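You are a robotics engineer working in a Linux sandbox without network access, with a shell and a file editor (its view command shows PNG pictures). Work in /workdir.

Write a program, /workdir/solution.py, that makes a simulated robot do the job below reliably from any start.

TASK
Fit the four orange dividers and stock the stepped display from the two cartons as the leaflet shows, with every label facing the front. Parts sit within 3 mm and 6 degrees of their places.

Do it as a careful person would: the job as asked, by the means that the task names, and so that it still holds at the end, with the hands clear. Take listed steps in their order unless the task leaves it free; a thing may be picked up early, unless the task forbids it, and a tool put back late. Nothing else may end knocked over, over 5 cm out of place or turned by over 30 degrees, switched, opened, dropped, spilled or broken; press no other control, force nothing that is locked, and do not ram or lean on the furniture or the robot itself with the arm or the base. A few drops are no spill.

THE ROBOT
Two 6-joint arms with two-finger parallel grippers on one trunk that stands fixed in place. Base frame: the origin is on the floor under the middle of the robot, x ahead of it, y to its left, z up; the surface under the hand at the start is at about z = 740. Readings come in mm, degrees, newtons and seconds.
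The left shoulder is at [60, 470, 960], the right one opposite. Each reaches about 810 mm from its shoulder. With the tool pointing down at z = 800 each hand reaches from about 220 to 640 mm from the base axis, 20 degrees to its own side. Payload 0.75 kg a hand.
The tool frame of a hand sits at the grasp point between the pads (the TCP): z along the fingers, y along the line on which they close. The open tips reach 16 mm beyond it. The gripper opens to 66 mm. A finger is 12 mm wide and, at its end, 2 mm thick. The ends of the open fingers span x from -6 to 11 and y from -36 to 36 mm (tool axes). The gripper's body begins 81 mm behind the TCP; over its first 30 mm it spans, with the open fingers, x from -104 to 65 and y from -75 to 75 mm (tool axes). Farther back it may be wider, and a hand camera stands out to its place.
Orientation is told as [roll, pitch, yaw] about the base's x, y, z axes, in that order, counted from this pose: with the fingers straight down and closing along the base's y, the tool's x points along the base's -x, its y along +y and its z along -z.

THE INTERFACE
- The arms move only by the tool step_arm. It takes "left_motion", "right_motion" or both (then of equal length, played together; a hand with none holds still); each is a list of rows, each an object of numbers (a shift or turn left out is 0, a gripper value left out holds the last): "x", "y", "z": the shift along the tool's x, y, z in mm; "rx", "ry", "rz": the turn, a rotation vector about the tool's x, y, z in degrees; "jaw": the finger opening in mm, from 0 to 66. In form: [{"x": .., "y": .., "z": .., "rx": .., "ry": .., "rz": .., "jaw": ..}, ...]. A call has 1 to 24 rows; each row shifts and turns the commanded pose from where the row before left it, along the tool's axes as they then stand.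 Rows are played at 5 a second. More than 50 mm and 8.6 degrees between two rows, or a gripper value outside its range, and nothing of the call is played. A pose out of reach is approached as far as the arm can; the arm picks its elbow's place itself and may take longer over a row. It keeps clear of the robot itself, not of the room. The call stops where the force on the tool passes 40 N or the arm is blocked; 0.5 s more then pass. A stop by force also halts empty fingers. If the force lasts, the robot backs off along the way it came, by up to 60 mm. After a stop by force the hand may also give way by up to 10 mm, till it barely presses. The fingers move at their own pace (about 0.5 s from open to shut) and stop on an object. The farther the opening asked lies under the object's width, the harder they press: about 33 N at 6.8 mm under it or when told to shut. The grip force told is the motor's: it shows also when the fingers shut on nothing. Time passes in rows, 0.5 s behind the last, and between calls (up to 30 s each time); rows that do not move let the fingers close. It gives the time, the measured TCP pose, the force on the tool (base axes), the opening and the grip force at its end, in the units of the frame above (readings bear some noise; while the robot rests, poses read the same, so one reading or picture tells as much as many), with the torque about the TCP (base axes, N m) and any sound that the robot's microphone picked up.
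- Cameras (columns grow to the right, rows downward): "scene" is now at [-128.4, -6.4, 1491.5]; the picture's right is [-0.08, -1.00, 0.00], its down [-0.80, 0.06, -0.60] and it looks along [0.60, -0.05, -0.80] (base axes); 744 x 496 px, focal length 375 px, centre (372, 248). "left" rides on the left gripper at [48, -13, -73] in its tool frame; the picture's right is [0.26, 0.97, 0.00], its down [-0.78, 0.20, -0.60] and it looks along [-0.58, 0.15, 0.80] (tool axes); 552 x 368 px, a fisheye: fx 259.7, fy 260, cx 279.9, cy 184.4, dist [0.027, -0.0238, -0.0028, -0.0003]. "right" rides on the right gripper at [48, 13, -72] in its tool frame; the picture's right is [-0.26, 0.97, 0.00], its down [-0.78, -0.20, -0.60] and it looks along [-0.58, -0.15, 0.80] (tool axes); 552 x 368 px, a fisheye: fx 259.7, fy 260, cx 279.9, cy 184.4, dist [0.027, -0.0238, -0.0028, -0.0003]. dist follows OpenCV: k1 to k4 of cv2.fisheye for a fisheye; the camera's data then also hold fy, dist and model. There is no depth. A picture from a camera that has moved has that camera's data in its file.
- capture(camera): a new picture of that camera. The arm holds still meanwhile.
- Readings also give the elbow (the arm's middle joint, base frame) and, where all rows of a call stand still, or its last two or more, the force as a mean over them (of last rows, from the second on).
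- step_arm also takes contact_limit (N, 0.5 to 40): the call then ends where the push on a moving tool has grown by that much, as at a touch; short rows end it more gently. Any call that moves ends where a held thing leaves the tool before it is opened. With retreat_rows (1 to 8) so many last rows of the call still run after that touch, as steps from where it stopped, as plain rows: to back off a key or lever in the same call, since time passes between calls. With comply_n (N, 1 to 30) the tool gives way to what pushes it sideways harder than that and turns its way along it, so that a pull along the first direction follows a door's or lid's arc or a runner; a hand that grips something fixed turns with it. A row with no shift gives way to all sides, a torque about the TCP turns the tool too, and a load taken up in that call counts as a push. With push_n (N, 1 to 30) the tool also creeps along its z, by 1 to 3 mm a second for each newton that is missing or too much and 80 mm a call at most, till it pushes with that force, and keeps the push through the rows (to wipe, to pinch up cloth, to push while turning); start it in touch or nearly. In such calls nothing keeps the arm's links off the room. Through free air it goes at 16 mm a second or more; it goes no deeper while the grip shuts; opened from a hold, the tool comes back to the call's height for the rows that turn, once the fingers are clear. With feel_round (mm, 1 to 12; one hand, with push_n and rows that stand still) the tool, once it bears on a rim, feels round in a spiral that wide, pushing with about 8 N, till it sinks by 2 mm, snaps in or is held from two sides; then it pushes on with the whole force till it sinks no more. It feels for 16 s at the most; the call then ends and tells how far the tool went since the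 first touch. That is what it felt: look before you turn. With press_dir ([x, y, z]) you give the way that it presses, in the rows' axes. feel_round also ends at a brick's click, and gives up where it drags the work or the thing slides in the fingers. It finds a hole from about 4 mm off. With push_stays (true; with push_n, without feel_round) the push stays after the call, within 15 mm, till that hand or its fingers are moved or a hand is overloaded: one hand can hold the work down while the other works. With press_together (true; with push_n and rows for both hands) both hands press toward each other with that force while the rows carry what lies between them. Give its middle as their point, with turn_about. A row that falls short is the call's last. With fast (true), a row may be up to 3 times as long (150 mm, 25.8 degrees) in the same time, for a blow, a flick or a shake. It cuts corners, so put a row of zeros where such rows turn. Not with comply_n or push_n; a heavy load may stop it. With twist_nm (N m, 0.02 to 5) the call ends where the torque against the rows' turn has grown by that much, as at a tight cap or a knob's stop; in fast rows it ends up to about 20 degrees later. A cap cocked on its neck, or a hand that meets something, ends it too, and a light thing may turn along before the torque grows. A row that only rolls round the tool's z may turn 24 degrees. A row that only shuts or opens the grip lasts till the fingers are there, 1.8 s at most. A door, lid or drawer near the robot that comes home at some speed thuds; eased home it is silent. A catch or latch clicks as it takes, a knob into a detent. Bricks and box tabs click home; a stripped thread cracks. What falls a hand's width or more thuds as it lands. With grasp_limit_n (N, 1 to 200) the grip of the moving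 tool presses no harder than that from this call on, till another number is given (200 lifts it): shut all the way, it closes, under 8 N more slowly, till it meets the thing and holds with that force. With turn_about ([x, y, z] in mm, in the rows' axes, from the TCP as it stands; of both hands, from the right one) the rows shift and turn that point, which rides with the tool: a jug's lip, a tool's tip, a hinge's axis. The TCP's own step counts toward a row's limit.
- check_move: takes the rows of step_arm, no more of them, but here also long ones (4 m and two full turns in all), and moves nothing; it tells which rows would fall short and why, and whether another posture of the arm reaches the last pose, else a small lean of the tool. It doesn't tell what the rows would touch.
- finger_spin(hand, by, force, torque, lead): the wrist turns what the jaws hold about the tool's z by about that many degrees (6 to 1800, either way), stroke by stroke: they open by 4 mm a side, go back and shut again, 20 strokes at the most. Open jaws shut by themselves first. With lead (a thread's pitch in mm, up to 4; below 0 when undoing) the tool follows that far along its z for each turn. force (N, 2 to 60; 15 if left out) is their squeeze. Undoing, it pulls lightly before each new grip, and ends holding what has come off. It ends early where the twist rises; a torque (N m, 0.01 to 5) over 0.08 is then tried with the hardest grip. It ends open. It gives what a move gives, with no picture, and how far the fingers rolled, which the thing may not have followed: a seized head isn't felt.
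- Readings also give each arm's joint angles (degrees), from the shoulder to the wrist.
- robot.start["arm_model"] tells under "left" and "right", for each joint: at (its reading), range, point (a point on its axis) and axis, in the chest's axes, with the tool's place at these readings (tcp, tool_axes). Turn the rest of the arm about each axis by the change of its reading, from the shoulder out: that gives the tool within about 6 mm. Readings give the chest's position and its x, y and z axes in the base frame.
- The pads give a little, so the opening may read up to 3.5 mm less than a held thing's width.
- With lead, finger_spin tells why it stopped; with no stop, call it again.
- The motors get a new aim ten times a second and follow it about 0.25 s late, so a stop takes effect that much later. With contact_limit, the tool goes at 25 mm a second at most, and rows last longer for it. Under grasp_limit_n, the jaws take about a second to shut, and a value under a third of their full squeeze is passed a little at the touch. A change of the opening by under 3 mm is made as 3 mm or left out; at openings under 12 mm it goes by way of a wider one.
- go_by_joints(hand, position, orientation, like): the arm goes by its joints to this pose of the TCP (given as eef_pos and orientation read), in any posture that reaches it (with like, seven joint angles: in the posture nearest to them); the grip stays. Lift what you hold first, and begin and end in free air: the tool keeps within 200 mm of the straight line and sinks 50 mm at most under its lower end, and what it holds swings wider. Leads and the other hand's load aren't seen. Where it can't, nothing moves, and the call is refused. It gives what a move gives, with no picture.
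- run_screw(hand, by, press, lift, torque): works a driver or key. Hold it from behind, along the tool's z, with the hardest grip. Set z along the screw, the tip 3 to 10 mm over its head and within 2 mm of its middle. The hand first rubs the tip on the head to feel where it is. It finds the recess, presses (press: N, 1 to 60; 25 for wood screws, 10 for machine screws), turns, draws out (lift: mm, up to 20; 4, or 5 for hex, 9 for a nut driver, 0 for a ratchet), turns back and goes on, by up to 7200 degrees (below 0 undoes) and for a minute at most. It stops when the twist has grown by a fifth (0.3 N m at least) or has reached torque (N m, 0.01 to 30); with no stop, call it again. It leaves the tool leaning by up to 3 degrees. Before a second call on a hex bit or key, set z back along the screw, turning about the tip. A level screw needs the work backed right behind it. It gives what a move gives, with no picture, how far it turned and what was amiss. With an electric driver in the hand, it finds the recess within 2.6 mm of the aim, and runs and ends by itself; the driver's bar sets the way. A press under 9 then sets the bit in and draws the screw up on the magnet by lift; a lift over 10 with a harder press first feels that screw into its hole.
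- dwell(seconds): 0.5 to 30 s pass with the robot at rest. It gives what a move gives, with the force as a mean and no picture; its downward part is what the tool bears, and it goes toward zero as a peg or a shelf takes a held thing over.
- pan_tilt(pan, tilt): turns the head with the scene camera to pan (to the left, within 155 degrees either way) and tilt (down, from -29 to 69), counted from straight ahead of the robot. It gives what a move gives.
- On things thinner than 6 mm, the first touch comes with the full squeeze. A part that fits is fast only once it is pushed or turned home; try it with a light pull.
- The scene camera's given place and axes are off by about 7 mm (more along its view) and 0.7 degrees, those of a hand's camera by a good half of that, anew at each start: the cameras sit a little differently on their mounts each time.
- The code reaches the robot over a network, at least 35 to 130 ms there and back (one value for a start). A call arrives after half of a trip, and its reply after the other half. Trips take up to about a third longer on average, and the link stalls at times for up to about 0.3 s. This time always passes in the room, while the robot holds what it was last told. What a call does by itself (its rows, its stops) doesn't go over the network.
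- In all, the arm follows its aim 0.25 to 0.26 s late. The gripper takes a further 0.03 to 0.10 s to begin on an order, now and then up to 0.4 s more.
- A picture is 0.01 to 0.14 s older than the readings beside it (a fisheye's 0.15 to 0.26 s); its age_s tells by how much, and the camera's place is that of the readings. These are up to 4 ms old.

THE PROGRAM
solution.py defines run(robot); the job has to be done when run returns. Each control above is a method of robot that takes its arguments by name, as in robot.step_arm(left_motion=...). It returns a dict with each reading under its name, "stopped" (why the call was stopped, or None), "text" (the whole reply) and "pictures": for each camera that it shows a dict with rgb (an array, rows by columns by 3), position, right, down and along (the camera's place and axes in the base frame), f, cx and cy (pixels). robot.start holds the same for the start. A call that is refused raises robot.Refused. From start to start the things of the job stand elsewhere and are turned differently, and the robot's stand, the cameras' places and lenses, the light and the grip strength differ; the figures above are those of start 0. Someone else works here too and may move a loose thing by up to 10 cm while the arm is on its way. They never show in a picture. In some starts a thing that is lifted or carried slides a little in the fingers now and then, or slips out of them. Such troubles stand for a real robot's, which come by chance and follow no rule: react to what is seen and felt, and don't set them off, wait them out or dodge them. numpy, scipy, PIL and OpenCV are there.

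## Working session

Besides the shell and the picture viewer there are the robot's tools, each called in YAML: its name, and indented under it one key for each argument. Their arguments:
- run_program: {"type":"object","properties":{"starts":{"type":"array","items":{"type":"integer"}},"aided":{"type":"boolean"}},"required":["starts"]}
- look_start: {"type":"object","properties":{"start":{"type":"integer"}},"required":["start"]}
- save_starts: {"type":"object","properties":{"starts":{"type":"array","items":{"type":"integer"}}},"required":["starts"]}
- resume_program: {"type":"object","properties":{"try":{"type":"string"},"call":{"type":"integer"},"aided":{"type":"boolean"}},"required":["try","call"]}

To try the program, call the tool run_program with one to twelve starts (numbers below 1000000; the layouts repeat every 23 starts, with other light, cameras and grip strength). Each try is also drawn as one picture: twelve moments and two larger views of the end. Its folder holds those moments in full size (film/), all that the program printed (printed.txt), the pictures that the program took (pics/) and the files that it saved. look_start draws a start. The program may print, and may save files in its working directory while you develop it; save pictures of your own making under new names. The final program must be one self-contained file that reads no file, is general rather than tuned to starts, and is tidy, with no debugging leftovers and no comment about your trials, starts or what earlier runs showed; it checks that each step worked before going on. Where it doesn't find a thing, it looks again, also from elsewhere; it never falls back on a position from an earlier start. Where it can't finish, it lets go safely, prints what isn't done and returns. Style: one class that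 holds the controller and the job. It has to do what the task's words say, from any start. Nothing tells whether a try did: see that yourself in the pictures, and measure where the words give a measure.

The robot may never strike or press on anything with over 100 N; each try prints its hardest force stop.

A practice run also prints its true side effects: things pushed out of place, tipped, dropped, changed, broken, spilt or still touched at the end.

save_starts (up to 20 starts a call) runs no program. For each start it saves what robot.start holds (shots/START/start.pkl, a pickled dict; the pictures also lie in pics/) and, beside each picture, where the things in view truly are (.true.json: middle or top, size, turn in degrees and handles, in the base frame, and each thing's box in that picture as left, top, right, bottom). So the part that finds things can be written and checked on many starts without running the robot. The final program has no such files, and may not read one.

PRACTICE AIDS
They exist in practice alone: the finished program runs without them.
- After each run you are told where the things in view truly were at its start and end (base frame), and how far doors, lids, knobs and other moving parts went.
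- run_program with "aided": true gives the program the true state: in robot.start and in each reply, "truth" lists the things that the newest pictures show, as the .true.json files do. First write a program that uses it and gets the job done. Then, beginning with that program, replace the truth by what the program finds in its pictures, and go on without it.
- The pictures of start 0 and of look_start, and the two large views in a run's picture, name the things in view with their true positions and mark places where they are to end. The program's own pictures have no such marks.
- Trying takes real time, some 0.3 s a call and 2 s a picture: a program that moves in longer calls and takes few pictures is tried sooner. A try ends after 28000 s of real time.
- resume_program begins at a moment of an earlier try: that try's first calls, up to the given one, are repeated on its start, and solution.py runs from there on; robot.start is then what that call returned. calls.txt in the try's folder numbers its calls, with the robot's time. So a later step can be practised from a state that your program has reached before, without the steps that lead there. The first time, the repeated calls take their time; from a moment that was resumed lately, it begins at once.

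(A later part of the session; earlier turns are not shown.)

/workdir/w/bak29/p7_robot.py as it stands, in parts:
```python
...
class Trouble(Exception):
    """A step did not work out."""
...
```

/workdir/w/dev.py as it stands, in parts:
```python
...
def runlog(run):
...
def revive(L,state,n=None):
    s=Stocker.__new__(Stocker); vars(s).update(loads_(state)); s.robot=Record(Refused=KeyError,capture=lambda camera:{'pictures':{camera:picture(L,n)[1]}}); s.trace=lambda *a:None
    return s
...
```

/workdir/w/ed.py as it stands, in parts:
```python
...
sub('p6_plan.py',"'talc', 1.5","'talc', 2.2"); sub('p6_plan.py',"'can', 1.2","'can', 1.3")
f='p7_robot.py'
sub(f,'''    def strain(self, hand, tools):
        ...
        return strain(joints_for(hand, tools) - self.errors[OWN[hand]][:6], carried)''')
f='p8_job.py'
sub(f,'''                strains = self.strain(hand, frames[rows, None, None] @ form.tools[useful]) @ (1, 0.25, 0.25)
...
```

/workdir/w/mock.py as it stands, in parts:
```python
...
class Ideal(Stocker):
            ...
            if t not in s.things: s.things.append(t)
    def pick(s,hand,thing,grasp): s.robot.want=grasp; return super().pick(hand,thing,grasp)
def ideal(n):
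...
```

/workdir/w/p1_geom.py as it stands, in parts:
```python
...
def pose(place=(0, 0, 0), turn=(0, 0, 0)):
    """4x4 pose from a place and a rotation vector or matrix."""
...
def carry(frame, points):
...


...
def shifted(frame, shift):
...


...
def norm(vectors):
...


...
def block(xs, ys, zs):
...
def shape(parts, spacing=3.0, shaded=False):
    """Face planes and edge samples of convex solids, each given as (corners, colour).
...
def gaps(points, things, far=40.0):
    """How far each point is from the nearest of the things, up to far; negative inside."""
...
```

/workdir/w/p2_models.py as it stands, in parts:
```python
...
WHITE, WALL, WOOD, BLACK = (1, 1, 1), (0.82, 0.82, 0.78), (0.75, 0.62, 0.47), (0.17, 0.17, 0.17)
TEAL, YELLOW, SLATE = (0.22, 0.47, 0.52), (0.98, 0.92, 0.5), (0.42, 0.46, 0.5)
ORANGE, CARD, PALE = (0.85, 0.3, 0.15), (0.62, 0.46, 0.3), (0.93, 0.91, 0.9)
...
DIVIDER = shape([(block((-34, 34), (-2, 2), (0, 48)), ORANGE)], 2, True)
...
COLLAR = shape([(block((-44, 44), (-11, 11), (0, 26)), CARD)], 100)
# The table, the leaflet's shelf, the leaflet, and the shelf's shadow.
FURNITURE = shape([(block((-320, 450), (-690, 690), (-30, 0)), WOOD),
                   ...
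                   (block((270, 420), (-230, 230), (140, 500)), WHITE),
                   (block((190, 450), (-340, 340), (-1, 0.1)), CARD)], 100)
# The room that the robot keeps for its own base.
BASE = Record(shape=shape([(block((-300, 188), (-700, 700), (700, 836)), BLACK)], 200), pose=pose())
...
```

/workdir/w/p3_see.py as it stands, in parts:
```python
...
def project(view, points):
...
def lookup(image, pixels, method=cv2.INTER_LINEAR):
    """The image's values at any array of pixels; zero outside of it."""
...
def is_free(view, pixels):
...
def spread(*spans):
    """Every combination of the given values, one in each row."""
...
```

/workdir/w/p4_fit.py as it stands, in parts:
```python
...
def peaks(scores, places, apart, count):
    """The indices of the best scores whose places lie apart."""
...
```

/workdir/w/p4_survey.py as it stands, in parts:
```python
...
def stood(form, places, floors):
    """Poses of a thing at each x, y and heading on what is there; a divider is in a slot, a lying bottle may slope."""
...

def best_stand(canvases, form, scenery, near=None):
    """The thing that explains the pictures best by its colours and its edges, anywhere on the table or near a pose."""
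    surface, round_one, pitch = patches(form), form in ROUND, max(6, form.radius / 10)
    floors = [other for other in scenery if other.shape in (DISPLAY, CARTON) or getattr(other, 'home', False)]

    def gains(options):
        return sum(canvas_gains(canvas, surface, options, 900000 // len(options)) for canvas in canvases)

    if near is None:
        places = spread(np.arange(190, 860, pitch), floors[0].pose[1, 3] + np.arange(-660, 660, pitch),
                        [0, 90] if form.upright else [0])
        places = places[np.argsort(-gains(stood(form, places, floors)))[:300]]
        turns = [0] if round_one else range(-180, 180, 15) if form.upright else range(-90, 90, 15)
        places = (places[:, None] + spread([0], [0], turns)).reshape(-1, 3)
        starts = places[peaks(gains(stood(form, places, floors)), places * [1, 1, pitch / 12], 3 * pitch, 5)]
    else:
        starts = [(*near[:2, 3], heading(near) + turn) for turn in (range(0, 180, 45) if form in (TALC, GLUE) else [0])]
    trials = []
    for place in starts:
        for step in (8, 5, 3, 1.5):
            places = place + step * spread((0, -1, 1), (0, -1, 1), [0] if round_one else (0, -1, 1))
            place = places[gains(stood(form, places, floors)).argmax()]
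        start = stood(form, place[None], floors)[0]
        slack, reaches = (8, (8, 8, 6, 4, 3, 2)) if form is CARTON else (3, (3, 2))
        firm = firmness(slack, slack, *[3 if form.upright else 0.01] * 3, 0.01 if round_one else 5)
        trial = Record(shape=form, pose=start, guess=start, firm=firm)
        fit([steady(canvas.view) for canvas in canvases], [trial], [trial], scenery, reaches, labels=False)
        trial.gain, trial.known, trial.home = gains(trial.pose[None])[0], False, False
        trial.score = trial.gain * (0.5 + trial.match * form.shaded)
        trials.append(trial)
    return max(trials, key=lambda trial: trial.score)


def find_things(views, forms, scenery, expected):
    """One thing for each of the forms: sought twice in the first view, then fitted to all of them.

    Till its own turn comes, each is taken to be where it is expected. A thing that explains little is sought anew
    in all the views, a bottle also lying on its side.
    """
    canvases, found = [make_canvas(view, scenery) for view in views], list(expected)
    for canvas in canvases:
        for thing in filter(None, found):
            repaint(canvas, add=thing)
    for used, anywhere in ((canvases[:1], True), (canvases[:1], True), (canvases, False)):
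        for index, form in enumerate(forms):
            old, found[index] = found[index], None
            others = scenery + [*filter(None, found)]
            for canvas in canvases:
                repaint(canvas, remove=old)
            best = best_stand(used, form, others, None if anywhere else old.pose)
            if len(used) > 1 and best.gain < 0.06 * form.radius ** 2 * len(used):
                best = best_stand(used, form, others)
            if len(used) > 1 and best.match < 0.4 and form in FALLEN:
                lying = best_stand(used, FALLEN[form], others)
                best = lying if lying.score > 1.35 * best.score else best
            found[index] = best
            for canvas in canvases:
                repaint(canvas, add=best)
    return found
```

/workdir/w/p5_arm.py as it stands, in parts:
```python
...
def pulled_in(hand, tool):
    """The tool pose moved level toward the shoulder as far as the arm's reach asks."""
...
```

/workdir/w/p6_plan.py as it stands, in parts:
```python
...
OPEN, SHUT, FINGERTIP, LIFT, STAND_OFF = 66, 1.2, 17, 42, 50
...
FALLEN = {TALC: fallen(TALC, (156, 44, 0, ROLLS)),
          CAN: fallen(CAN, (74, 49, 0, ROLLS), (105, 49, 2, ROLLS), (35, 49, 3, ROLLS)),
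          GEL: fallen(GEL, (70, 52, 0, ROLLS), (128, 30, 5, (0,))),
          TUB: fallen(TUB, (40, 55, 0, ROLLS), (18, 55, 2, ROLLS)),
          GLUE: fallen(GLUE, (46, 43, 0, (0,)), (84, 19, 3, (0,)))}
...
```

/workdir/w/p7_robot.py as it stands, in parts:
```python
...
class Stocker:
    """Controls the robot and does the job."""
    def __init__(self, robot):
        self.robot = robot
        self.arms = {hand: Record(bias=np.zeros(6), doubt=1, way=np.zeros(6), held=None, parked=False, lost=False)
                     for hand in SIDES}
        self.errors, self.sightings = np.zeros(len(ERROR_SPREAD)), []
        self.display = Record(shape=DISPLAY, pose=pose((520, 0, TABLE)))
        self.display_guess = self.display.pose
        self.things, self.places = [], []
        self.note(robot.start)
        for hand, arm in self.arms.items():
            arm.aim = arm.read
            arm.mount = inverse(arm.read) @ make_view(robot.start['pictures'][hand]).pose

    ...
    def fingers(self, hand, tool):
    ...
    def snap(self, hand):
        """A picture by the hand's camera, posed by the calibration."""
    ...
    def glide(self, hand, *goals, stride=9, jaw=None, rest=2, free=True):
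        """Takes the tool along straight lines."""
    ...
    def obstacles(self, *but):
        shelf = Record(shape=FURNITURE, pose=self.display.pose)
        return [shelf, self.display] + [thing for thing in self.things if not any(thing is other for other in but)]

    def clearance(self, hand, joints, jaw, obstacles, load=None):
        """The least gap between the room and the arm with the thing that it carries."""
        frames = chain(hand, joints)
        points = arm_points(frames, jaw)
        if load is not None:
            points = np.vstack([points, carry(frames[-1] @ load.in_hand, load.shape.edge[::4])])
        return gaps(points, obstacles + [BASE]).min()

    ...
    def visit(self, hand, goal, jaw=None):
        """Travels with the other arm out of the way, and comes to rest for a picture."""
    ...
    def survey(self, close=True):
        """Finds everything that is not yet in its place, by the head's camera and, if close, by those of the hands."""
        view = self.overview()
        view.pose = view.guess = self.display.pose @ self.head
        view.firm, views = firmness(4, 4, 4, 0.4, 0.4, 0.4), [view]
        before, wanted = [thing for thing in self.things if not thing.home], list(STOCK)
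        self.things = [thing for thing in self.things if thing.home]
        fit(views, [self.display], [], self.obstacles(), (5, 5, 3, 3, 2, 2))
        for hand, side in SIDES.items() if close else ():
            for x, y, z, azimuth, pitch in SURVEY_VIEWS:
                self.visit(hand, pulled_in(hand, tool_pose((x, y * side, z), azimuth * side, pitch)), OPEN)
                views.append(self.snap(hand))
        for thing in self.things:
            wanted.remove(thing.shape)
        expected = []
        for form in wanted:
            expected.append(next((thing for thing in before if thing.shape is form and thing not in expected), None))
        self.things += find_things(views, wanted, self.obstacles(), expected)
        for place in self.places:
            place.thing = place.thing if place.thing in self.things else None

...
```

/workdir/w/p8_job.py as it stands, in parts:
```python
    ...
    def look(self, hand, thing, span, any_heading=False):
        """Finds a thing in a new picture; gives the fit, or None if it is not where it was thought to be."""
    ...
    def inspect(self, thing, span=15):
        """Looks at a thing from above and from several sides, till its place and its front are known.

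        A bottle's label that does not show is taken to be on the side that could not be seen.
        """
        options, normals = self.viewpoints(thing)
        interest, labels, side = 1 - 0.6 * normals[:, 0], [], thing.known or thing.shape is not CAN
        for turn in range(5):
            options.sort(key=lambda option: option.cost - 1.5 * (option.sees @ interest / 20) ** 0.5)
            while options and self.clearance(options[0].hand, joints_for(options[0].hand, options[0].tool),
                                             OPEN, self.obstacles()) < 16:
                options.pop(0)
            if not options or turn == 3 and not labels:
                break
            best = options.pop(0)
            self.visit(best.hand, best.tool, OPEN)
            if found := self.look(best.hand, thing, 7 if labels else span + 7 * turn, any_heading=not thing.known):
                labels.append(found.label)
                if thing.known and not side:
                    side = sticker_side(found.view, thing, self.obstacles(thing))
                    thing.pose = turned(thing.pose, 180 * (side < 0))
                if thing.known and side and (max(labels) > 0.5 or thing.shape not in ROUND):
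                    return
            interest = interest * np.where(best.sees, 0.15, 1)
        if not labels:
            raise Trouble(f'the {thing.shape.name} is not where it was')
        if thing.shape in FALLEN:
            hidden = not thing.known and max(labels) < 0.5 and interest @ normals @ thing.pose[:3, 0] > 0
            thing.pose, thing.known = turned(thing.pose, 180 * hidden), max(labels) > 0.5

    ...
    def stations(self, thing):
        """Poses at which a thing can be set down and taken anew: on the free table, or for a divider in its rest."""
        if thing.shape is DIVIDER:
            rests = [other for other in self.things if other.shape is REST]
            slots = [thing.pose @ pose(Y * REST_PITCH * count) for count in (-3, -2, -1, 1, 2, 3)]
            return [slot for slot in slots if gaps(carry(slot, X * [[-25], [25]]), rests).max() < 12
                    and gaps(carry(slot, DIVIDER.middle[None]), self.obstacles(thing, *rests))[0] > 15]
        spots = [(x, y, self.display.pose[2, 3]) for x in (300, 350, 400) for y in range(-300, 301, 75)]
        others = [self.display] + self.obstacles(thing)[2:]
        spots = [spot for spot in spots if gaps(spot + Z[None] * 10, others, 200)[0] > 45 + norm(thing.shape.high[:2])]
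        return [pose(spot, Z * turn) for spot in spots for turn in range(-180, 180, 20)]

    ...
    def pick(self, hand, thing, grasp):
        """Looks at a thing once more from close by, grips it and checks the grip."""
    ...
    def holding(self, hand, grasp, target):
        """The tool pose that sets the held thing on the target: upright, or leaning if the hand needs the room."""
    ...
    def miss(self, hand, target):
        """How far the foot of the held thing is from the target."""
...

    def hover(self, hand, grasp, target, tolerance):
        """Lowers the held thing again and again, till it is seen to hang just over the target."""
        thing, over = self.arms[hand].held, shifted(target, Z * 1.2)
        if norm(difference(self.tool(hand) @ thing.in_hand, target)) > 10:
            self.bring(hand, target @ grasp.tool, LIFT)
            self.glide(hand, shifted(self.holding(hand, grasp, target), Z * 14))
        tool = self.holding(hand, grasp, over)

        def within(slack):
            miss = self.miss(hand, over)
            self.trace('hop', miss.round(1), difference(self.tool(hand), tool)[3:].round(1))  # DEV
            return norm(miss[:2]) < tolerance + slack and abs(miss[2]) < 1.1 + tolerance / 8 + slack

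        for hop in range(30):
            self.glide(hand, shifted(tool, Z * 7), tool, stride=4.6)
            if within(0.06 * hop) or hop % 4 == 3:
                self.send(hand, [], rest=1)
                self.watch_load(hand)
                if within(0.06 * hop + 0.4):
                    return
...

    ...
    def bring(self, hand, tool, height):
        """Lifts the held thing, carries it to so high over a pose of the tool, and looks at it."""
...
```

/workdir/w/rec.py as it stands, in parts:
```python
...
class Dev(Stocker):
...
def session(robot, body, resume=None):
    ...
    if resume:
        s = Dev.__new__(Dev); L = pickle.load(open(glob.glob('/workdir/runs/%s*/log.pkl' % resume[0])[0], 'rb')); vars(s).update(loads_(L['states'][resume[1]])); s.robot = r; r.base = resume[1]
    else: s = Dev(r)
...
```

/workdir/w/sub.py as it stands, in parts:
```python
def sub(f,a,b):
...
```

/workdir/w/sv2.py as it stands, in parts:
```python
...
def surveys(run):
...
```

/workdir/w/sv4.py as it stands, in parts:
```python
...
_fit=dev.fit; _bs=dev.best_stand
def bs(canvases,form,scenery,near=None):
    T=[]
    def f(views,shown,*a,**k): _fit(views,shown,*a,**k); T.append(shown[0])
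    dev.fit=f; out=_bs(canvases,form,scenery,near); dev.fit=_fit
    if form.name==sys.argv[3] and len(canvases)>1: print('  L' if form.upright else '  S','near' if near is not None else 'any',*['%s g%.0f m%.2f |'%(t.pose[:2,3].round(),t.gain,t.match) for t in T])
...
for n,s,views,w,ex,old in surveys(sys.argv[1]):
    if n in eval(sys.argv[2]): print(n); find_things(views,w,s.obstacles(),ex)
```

```bash
cd /workdir/w; export OMP_NUM_THREADS=1 OPENBLAS_NUM_THREADS=1; mkdir -p bak33; cp p[1-8]_*.py bak33/; cat > t.py <<'E'
from sub import *
sub('p2_models.py',"# The table, the leaflet's shelf, the leaflet, and the shelf's shadow.","# The table, the leaflet's shelf, the leaflet, and the shelf's light and deep shadow.")
sub('p2_models.py',"""                   (block((190, 450), (-340, 340), (-1, 0.1)), CARD)], 100)""","""                   (block((190, 450), (-340, 340), (-1, 0.1)), CARD),
                   (block((230, 450), (-260, 260), (-1, 0.2)), SHADE)], 100)""")
sub('p2_models.py',"TEAL, YELLOW, SLATE = (0.22, 0.47, 0.52), (0.98, 0.92, 0.5), (0.42, 0.46, 0.5)","TEAL, YELLOW, SLATE, SHADE = (0.22, 0.47, 0.52), (0.98, 0.92, 0.5), (0.42, 0.46, 0.5), (0.58, 0.43, 0.28)")
sub('p4_survey.py','''def best_stand(canvases, form, scenery, near=None):
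    """The thing that explains the pictures best by its colours and its edges, anywhere on the table or near a pose."""
''','''def best_stand(canvases, form, scenery, missed, near=None):
    """The thing that explains the pictures best by its colours and its edges, anywhere on the table or near a pose.

    A spot counts less for each time that such a thing was missed there at a closer look.
    """
''')
sub('p4_survey.py','''    if near is None:
        places = spread(''','''    def prospects(options):
        times = sum(norm(options[:, :2, 3] - thing.pose[:2, 3]) < 60 for thing in missed if thing.shape is form)
        return gains(options) * 0.7 ** times

    if near is None:
        places = spread(''')
sub('p4_survey.py','np.argsort(-gains(stood(form, places, floors)))','np.argsort(-prospects(stood(form, places, floors)))')
sub('p4_survey.py','peaks(gains(stood(form, places, floors)), places','peaks(prospects(stood(form, places, floors)), places')
sub('p4_survey.py','trial.gain, trial.known, trial.home = gains(trial.pose[None])[0]','trial.gain, trial.known, trial.home = prospects(trial.pose[None])[0]')
sub('p4_survey.py','def find_things(views, forms, scenery, expected):','def find_things(views, forms, scenery, expected, missed):')
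sub('p4_survey.py','best_stand(used, form, others, None if anywhere else old.pose)','best_stand(used, form, others, missed, None if anywhere else old.pose)')
sub('p4_survey.py','best = best_stand(used, form, others)','best = best_stand(used, form, others, missed)')
sub('p4_survey.py','best_stand(used, FALLEN[form], others)','best_stand(used, FALLEN[form], others, missed)')
sub('p7_robot.py','self.things, self.places = [], []','self.things, self.places, self.missed = [], [], []')
sub('p7_robot.py','find_things(views, wanted, self.obstacles(), expected)','find_things(views, wanted, self.obstacles(), expected, self.missed)')
sub('p8_job.py','''        if not labels:
            raise Trouble''','''        if not labels:
            self.missed.append(thing)
            raise Trouble''')
sub('p8_job.py','''            self.bring(hand, target @ grasp.tool, LIFT)
            self.glide(hand, shifted(self.holding(hand, grasp, target), Z * 14))
''','''            height = LIFT if thing.shape is DIVIDER else self.swinging_room(hand, grasp, target)
            self.bring(hand, target @ grasp.tool, height)
            if height > LIFT:
                self.visit(hand, pulled_in(hand, shifted(self.holding(hand, grasp, target), Z * LIFT)))
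            self.glide(hand, shifted(self.holding(hand, grasp, target), Z * 14))
            if self.miss(hand, target)[2] < -35:
                raise Trouble(f'the {thing.shape.name} meets something on its way down')
''')
sub('p8_job.py','''    def hover(self''','''    def swinging_room(self, hand, grasp, target):
        """How high over the target the held thing is clear of everything, even if it has swung in the fingers."""
        thing = self.arms[hand].held
        swung = [pose(grasp.contact, Y * angle) @ pose(-grasp.contact) @ thing.in_hand for angle in (-12, 12)]
        points = np.vstack([carry(frame, thing.shape.edge) for frame in swung])
        for height in range(LIFT, 140, 16):
            tool = pulled_in(hand, shifted(target @ grasp.tool, Z * height))
            if gaps(carry(tool, points), self.obstacles(thing)).min() > 2:
                break
        return height

    def hover(self''')
sub('sv2.py','find_things(views,w,s.obstacles(),ex)','find_things(views,w,s.obstacles(),ex,[])')
sub('sv4.py','find_things(views,w,s.obstacles(),ex)','find_things(views,w,s.obstacles(),ex,[])')
sub('sv4.py','def bs(canvases,form,scenery,near=None)','def bs(canvases,form,scenery,missed,near=None)')
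sub('sv4.py','_bs(canvases,form,scenery,near)','_bs(canvases,form,scenery,missed,near)')
sub('dev.py','s=Stocker.__new__(Stocker); vars(s)','s=Stocker.__new__(Stocker); s.missed=[]; vars(s)')
sub('rec.py','s = Dev.__new__(Dev); L','s = Dev.__new__(Dev); s.missed = []; L')
sub('mock.py',"    def pick(s,","    def swinging_room(s,*a): h=super().swinging_room(*a); s.out[-1]+='^%d'%h*(h>LIFT); return h\n    def pick(s,")
E
python3 t.py; grep -n '.\{121,\}' p[1-8]_*.py | grep -v p2_sheet; (python3 sv4.py 033 "(354,370,610)" can > o.txt 2>&1 &) ; python3 mock.py "(9,0,3,16)"; cat o.txt
```

```text
9 div:l60 div:r35 div:l35 div:r24 can:r24> can:r53 tal:l53^74 can:r35^58 tal:l66^74 gel:r35 too:l14 too:l14 tub:r35^58 tub:r24 glu:r24 | open 0 calls 292 43s
0 div:l60 div:r35 div:l35 div:r24 can:r24> can:r53 tal:l45^74 can:r45^74 tal:l35^74 gel:r35^74 too:l14 too:l12> too:l18 tub:r35 tub:r24 glu:r24 | open 0 calls 307 43s
3 div:r45 div:r24 div:r24 div:r12 tal:l24> tal:r60^74 tal:l53^74 can:r35 can:r24^58 gel:r24^74 too:l12> too:l28 too:l0> too:l28 tub:r24 tub:r24 glu:r24 | open 0 calls 311 39s
16 div:r60 div:l35 div:r35 div:l24 can:r24> can:l53^58 gel:r45^74 can:r24> can:l35 tal:l35^74 tal:l45^74 too:l14 too:l18 tub:r35 glu:r24 tub:r24> tub:l24 | open 0 calls 335 44s
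354
  S near [ 182. -508.] g4050 m0.13 |
  L any [ 269. -587.] g6767 m0.38 | [ 261. -588.] g6506 m0.38 | [ 268. -587.] g6768 m0.36 | [ 255. -588.] g6503 m0.42 | [ 255. -588.] g6276 m0.39 |
370
  S near [ 182. -508.] g4023 m0.13 |
  L any [ 266. -587.] g6678 m0.34 | [ 264. -585.] g6508 m0.25 | [ 266. -587.] g6641 m0.36 | [ 255. -587.] g6459 m0.37 | [ 255. -588.] g6218 m0.39 |
610
  S near [ 182. -508.] g4022 m0.14 |
  L any [ 267. -588.] g6708 m0.37 | [ 261. -588.] g6467 m0.34 | [ 268. -587.] g6676 m0.35 | [ 262. -588.] g6466 m0.40 | [ 255. -587.] g6217 m0.34 |
```

```bash
cd /workdir/w; export OMP_NUM_THREADS=1 OPENBLAS_NUM_THREADS=1; cat > bs.py <<'E'
from sv2 import *
n,s,views,w,ex,old=next(surveys('033')); V=[views[0]]
L=runlog('032')
for k in L['looks']:
    if k['n'] in (391,394): V.append(revive(L,k['state'],k['n']).snap(k['hand']))
for v,ys in zip(V,(np.linspace(-300,300,60),np.linspace(-60,30,30),np.linspace(-60,0,30))):
    out=[]
    for z in (800,810,820,830):
        xs=np.arange(140,215,.5); sc=[]
        for x in xs:
            P=lambda dx:project(v,np.c_[np.full(len(ys),x+dx),ys,np.full(len(ys),z)])
            sc.append(np.mean(np.abs(lookup(v.grey,P(1.5))-lookup(v.grey,P(-1.5)))*is_free(v,P(0))))
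        out.append((z,float(xs[np.argmax(sc)]),round(float(max(sc)),2)))
    print(v.pose[:3,3].round(),out)
E
python3 bs.py
```

```text
[-122.   12. 1508.] [(800, 198.0, 0.51), (810, 193.5, 0.52), (820, 189.0, 0.52), (830, 184.5, 0.53)]
[127.  24. 938.] [(800, 202.5, 0.37), (810, 197.0, 0.33), (820, 191.5, 0.32), (830, 186.0, 0.31)]
[145.  64. 941.] [(800, 195.5, 0.54), (810, 192.0, 0.48), (820, 188.0, 0.48), (830, 184.5, 0.49)]
```

```bash
cd /workdir/w; export OMP_NUM_THREADS=1 OPENBLAS_NUM_THREADS=1; grep -n "obstacles(.*)\[\|BASE" p[1-8]_*.py; cat > t.py <<'E'
from sub import *
sub('p7_robot.py','return [shelf, self.display] + [thing for thing in self.things if not any(thing is other for other in but)]',
 'return [shelf, BASE, self.display] + [thing for thing in self.things if thing not in but]')
sub('p7_robot.py','gaps(points, obstacles + [BASE])','gaps(points, obstacles)')
sub('p8_job.py','others = [self.display] + self.obstacles(thing)[2:]','others = [self.display] + [other for other in self.things if other is not thing]')
sub('p2_models.py',"# The room that the robot keeps for its own base.","# The robot's own base.")
E
python3 t.py; grep -n "class Record" -A8 p1_geom.py; grep -n "clearance(" p[1-8]_*.py dry.py; (python3 sv2.py all 030_start461 030_start462 030_start463 030_start464 030_start468 030_start469 030_start474 031 > o.txt 2>&1 &); timeout 570 python3 sv2.py all 030_start475 030_start476 030_start477 030_start479 030_start482 032 > o1.txt 2>&1; cat o.txt o1.txt | sed -E 's/ \| [a-z_L]* [0-6]( |$)/ /g; s/ \| [a-z_L]* [0-6] / /g; s/ \| [a-z_L]* [0-6] / /g' | cut -c1-200
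```

```text
p2_models.py:69:BASE = Record(shape=shape([(block((-300, 188), (-700, 700), (700, 836)), BLACK)], 200), pose=pose())
p7_robot.py:214:        return gaps(points, obstacles + [BASE]).min()
p8_job.py:129:                    and gaps(carry(slot, DIVIDER.middle[None]), self.obstacles(thing, *rests))[0] > 15]
p8_job.py:131:        others = [self.display] + self.obstacles(thing)[2:]
p8_job.py:492:        if thing.shape.upright and thing.pose[0, 3] - BASE.shape.high[0] < 75 * abs(thing.pose[1, 0]):
23:class Record:
24-    """A bundle of named values."""
25-
26-    def __init__(self, **values):
27-        vars(self).update(values)
28-
29-
30-class Trouble(Exception):
31-    """A step did not work out."""
p7_robot.py:208:    def clearance(self, hand, joints, jaw, obstacles, load=None):
p8_job.py:81:            while options and self.clearance(options[0].hand, joints_for(options[0].hand, options[0].tool),
p8_job.py:147:        return min(self.clearance(hand, joints, jaw, self.obstacles(thing)) for joints in joints_for(hand, poses))
p8_job.py:301:        room = [min(self.clearance(hand, joints_for(hand, stage), arm.jaw, self.obstacles(arm.held), arm.held), 4)
p8_job.py:401:            gap = min(self.clearance(hand, joints, 4, self.obstacles(thing)) for joints in joints_for(hand, tools))
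p8_job.py:432:                    gap = min(self.clearance(hand, joints, 0, self.obstacles(thing))
p8_job.py:566:            if self.clearance(hand, self.joints(hand), arm.jaw, self.obstacles()) < 40:
030_start461 | 58 | too 1 | div 0 | 28s
030_start462 | 56 | too 0 |  28 [463.   4. 737.] h19 m0.15 | 44s
030_start462 | 645 | 15s
030_start462 | 661 | 15s
030_start462 | 677 | 15s
030_start462 | 693 | 15s
030_start462 | 709 | 16s
030_start462 | 725 | 16s
030_start463 | 58 | too 0 | div 1 | 28s
030_start464 | 57 | too 0 | div 0 | 24s
030_start468 | 58 | too 0 | div 0 | 32s
030_start469 | 60 | too 0 | div 1 | 44s
030_start469 | 208 | too 0 | 38s
030_start469 | 272 | too 0 | 39s
030_start469 | 299 | too 0 | 38s
030_start469 | 323 | too 0 | 39s
030_start475 | 58 | too 0 | div 0 | 28s
030_start476 | 58 | too 0 |  16 [394.  74. 741.] h29 m0.25 | 37s
030_start477 | 58 | too 2 | div 0 | 25s
030_start479 | 57 |  7 [ 582. -385.  741.] h-20 m0.37 | too 0 | div 1 | 39s
030_start479 | 212 | too 0 | 31s
030_start482 | 59 | too 0 | div 0 | 28s
032 | 264 | too 0 | 42s
032 | 285 | too 0 | 40s
032 | 319 | too 0 | 37s
032 | 354 | too 1 | 43s
032 | 374 | too 0 | 41s
032 | 406 | too 1 | 39s
032 | 438 | too 0 | 37s
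```

```bash
cd /workdir/w && ls -la && cat final.sh mk.sh && ps aux | grep python | head
```

```text
total 531448
drwxr-xr-x 13 agent agent      4096 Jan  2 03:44 .
drwxr-xr-x  8 agent agent      4096 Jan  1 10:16 ..
-rw-r--r--  1 agent agent   1923804 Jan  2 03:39 a.png
-rw-r--r--  1 agent agent      2458 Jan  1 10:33 armfit.py
-rw-r--r--  1 agent agent   1899020 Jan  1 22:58 b.png
-rw-r--r--  1 agent agent  81413238 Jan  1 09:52 ba2.pkl
-rw-r--r--  1 agent agent     25653 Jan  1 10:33 ba4a.pkl
-rw-r--r--  1 agent agent     25653 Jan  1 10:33 ba4b.pkl
-rw-r--r--  1 agent agent     28328 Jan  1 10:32 ba4g1.6.pkl
-rw-r--r--  1 agent agent     28328 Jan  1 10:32 ba4g2.2.pkl
drwxr-xr-x  2 agent agent      4096 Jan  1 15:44 bak17
drwxr-xr-x  2 agent agent      4096 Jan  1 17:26 bak20
drwxr-xr-x  2 agent agent      4096 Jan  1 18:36 bak22
drwxr-xr-x  2 agent agent      4096 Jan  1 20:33 bak24
drwxr-xr-x  2 agent agent      4096 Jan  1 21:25 bak25
drwxr-xr-x  2 agent agent      4096 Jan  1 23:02 bak28
drwxr-xr-x  2 agent agent      4096 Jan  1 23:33 bak29
drwxr-xr-x  2 agent agent      4096 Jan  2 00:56 bak30
drwxr-xr-x  2 agent agent      4096 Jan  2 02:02 bak31
drwxr-xr-x  2 agent agent      4096 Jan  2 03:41 bak33
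-rw-r--r--  1 agent agent      2506 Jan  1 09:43 base.py
-rw-r--r--  1 agent agent       683 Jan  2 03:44 bs.py
-rw-r--r--  1 agent agent  64674777 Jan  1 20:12 bx.pkl
-rw-r--r--  1 agent agent      2305 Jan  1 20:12 bx.py
-rw-r--r--  1 agent agent     55946 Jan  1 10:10 cal.pkl
-rw-r--r--  1 agent agent    246414 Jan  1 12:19 cala.pkl
-rw-r--r--  1 agent agent    242236 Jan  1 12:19 calb.pkl
-rw-r--r--  1 agent agent   1670432 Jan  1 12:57 cls.pkl
-rw-r--r--  1 agent agent  30957208 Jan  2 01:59 cn.pkl
-rw-r--r--  1 agent agent      1194 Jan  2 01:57 cn.py
-rw-r--r--  1 agent agent       759 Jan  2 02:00 cn2.py
-rw-r--r--  1 agent agent       595 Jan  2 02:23 cn3.py
-rw-r--r--  1 agent agent       937 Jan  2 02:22 cn4.py
-rw-r--r--  1 agent agent      1499 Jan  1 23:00 ct.py
-rw-r--r--  1 agent agent       566 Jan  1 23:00 d0.txt
-rw-r--r--  1 agent agent       359 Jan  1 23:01 d1.txt
-rw-r--r--  1 agent agent      7595 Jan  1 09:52 dba.py
-rw-r--r--  1 agent agent       645 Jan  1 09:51 dba2.py
-rw-r--r--  1 agent agent       946 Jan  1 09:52 dba3.py
-rw-r--r--  1 agent agent      6551 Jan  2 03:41 dev.py
-rw-r--r--  1 agent agent      3404 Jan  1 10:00 disp3.py
-rw-r--r--  1 agent agent      3847 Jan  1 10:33 disp4.py
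-rw-r--r--  1 agent agent      1586 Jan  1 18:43 dry.py
-rw-r--r--  1 agent agent       924 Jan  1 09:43 e1.py
-rw-r--r--  1 agent agent       337 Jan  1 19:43 e10.py
-rw-r--r--  1 agent agent      1223 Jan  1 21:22 e11.py
-rw-r--r--  1 agent agent       343 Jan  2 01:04 e12.py
-rw-r--r--  1 agent agent      2272 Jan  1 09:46 e2.py
-rw-r--r--  1 agent agent      1826 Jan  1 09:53 e3.py
-rw-r--r--  1 agent agent      2008 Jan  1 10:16 e4.py
-rw-r--r--  1 agent agent      2547 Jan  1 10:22 e5.py
-rw-r--r--  1 agent agent      1449 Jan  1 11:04 e6.py
-rw-r--r--  1 agent agent      1068 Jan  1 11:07 e7.py
-rw-r--r--  1 agent agent       649 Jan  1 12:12 e8.py
-rw-r--r--  1 agent agent       260 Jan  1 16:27 e9.py
-rw-r--r--  1 agent agent      5219 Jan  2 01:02 ed.py
-rw-r--r--  1 agent agent     92919 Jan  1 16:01 ev.pkl
-rw-r--r--  1 agent agent      3541 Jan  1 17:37 ev.py
-rw-r--r--  1 agent agent      3172 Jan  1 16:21 evh.py
-rw-r--r--  1 agent agent      1279 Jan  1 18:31 fd.py
-rw-r--r--  1 agent agent       533 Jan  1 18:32 fd2.py
-rw-r--r--  1 agent agent      1527 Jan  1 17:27 fin.py
-rwxr-xr-x  1 agent agent       201 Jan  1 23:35 final.sh
-rw-r--r--  1 agent agent       511 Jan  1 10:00 fing.pkl
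-rw-r--r--  1 agent agent      1610 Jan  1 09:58 fing.py
-rw-r--r--  1 agent agent      3112 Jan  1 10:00 fing2.py
-rw-r--r--  1 agent agent      2193 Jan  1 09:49 geo.py
-rw-r--r--  1 agent agent      1605 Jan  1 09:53 kin.py
-rw-r--r--  1 agent agent      3475 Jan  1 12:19 km.py
-rw-r--r--  1 agent agent   1794141 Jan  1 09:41 l1.png
-rw-r--r--  1 agent agent      7574 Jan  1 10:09 lay.pkl
-rw-r--r--  1 agent agent      1455 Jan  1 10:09 lay.py
-rw-r--r--  1 agent agent       278 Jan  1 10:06 leaf.py
-rw-r--r--  1 agent agent      3534 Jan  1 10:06 leaf2.py
-rw-r--r--  1 agent agent      1271 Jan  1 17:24 lookst.py
-rw-r--r--  1 agent agent      1106 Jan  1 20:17 lookst2.py
-rw-r--r--  1 agent agent    684570 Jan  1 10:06 lv096.png
-rw-r--r--  1 agent agent    685400 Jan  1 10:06 lv101.png
-rw-r--r--  1 agent agent    709195 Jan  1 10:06 lv105.png
-rw-r--r--  1 agent agent       954 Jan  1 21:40 ly.py
-rw-r--r--  1 agent agent       813 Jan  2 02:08 lyl.py
-rw-r--r--  1 agent agent       802 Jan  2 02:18 lyl2.py
-rw-r--r--  1 agent agent   2195350 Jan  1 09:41 m0.png
-rw-r--r--  1 agent agent   1852922 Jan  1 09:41 m12.png
-rw-r--r--  1 agent agent   2057033 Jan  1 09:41 m16.png
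-rw-r--r--  1 agent agent   2139634 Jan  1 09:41 m4.png
-rw-r--r--  1 agent agent   1974019 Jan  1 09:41 m8.png
-rw-r--r--  1 agent agent    203264 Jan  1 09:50 mask_left.npy
-rw-r--r--  1 agent agent    203264 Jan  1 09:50 mask_right.npy
-rw-r--r--  1 agent agent       852 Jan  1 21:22 mem.py
-rwxr-xr-x  1 agent agent       169 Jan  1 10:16 mk.sh
-rw-r--r--  1 agent agent       585 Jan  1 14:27 mkset.py
-rw-r--r--  1 agent agent       733 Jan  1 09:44 mo.py
-rw-r--r--  1 agent agent      2424 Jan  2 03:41 mock.py
-rw-r--r--  1 agent agent       373 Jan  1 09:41 mont.py
-rw-r--r--  1 agent agent      1196 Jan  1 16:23 neg.py
-rw-r--r--  1 agent agent      3068 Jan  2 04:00 o.txt
-rw-r--r--  1 agent agent      1669 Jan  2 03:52 o1.txt
-rw-r--r--  1 agent agent      5536 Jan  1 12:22 old_p2_models.txt
-rw-r--r--  1 agent agent    177778 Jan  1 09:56 p.png
-rw-r--r--  1 agent agent      8196 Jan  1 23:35 p1_geom.py
-rw-r--r--  1 agent agent      6310 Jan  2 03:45 p2_models.py
-rw-r--r--  1 agent agent      4451 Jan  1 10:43 p2_sheet.py
-rw-r--r--  1 agent agent       924 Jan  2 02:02 p2_tail.py
-rw-r--r--  1 agent agent      8396 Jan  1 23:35 p3_see.py
-rw-r--r--  1 agent agent     14840 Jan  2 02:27 p4_fit.py
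-rw-r--r--  1 agent agent      9875 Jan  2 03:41 p4_survey.py
-rw-r--r--  1 agent agent      6026 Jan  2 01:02 p5_arm.py
-rw-r--r--  1 agent agent      4412 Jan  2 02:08 p6_plan.py
-rw-r--r--  1 agent agent     18902 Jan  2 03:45 p7_robot.py
-rw-r--r--  1 agent agent     35512 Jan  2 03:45 p8_job.py
-rw-r--r--  1 agent agent       929 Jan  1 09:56 plot.py
-rw-r--r--  1 agent agent      4414 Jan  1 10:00 poses005.pkl
-rw-r--r--  1 agent agent  51108684 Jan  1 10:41 prod.pkl
-rw-r--r--  1 agent agent      5821 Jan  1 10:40 prod.py
-rw-r--r--  1 agent agent      6538 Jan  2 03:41 rec.py
-rw-r--r--  1 agent agent  51671310 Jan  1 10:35 recal.pkl
-rw-r--r--  1 agent agent      1301 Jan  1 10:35 recal.py
-rw-r--r--  1 agent agent 177273792 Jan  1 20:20 reg.pkl
-rw-r--r--  1 agent agent      2478 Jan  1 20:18 reg.py
-rw-r--r--  1 agent agent    142059 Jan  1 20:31 reg2.pkl
-rw-r--r--  1 agent agent      1947 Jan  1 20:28 reg2.py
-rw-r--r--  1 agent agent       648 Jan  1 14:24 rel.py
-rw-r--r--  1 agent agent      1230 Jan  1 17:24 relst.py
-rw-r--r--  1 agent agent        28 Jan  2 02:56 res.py
-rw-r--r--  1 agent agent      2008 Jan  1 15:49 resid.py
-rw-r--r--  1 agent agent       636 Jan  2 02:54 ro.py
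-rw-r--r--  1 agent agent      2099 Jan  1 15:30 sagfit.py
-rw-r--r--  1 agent agent  65342383 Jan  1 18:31 scenes.pkl
-rw-r--r--  1 agent agent      1457 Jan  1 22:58 see.py
-rw-r--r--  1 agent agent       824 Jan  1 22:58 see2.py
drwxr-xr-x  2 agent agent      4096 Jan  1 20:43 set
-rw-r--r--  1 agent agent       712 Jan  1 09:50 sfm.py
-rw-r--r--  1 agent agent      1302 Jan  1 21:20 slips.py
-rw-r--r--  1 agent agent       235 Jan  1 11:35 sub.py
-rw-r--r--  1 agent agent      1189 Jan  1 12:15 sv.py
-rw-r--r--  1 agent agent      2064 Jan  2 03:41 sv2.py
-rw-r--r--  1 agent agent       362 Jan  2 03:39 sv3.py
-rw-r--r--  1 agent agent       630 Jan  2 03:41 sv4.py
-rw-r--r--  1 agent agent       200 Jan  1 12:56 svd.py
-rw-r--r--  1 agent agent       891 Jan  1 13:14 svt.py
-rw-r--r--  1 agent agent     13752 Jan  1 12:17 svtruea.pkl
-rw-r--r--  1 agent agent     13752 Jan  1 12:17 svtrueb.pkl
-rw-r--r--  1 agent agent       573 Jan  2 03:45 t.py
-rw-r--r--  1 agent agent       293 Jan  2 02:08 t2.py
-rw-r--r--  1 agent agent      2218 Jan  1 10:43 tex.py
-rw-r--r--  1 agent agent      1331 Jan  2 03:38 tl.py
-rw-r--r--  1 agent agent       831 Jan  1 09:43 tr.py
-rw-r--r--  1 agent agent       633 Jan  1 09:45 zoom.py
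#!/bin/bash
cd /workdir/w; (cat p[1-8]_*.py | grep -v '# DEV$'; printf '\n\ndef run(robot):\n    Stocker(robot).run()\n') > ../solution.py; python3 -m py_compile ../solution.py && wc -l ../solution.py
#!/bin/bash
# usage: mk.sh tail.py  -> ../solution.py
cd /workdir/w; cat p[1-8]_*.py "$@" > ../solution.py; python3 -m py_compile ../solution.py && wc -l ../solution.py
agent    13875  0.0  0.0   4320  2692 ?        S    04:00   0:00 grep python
```

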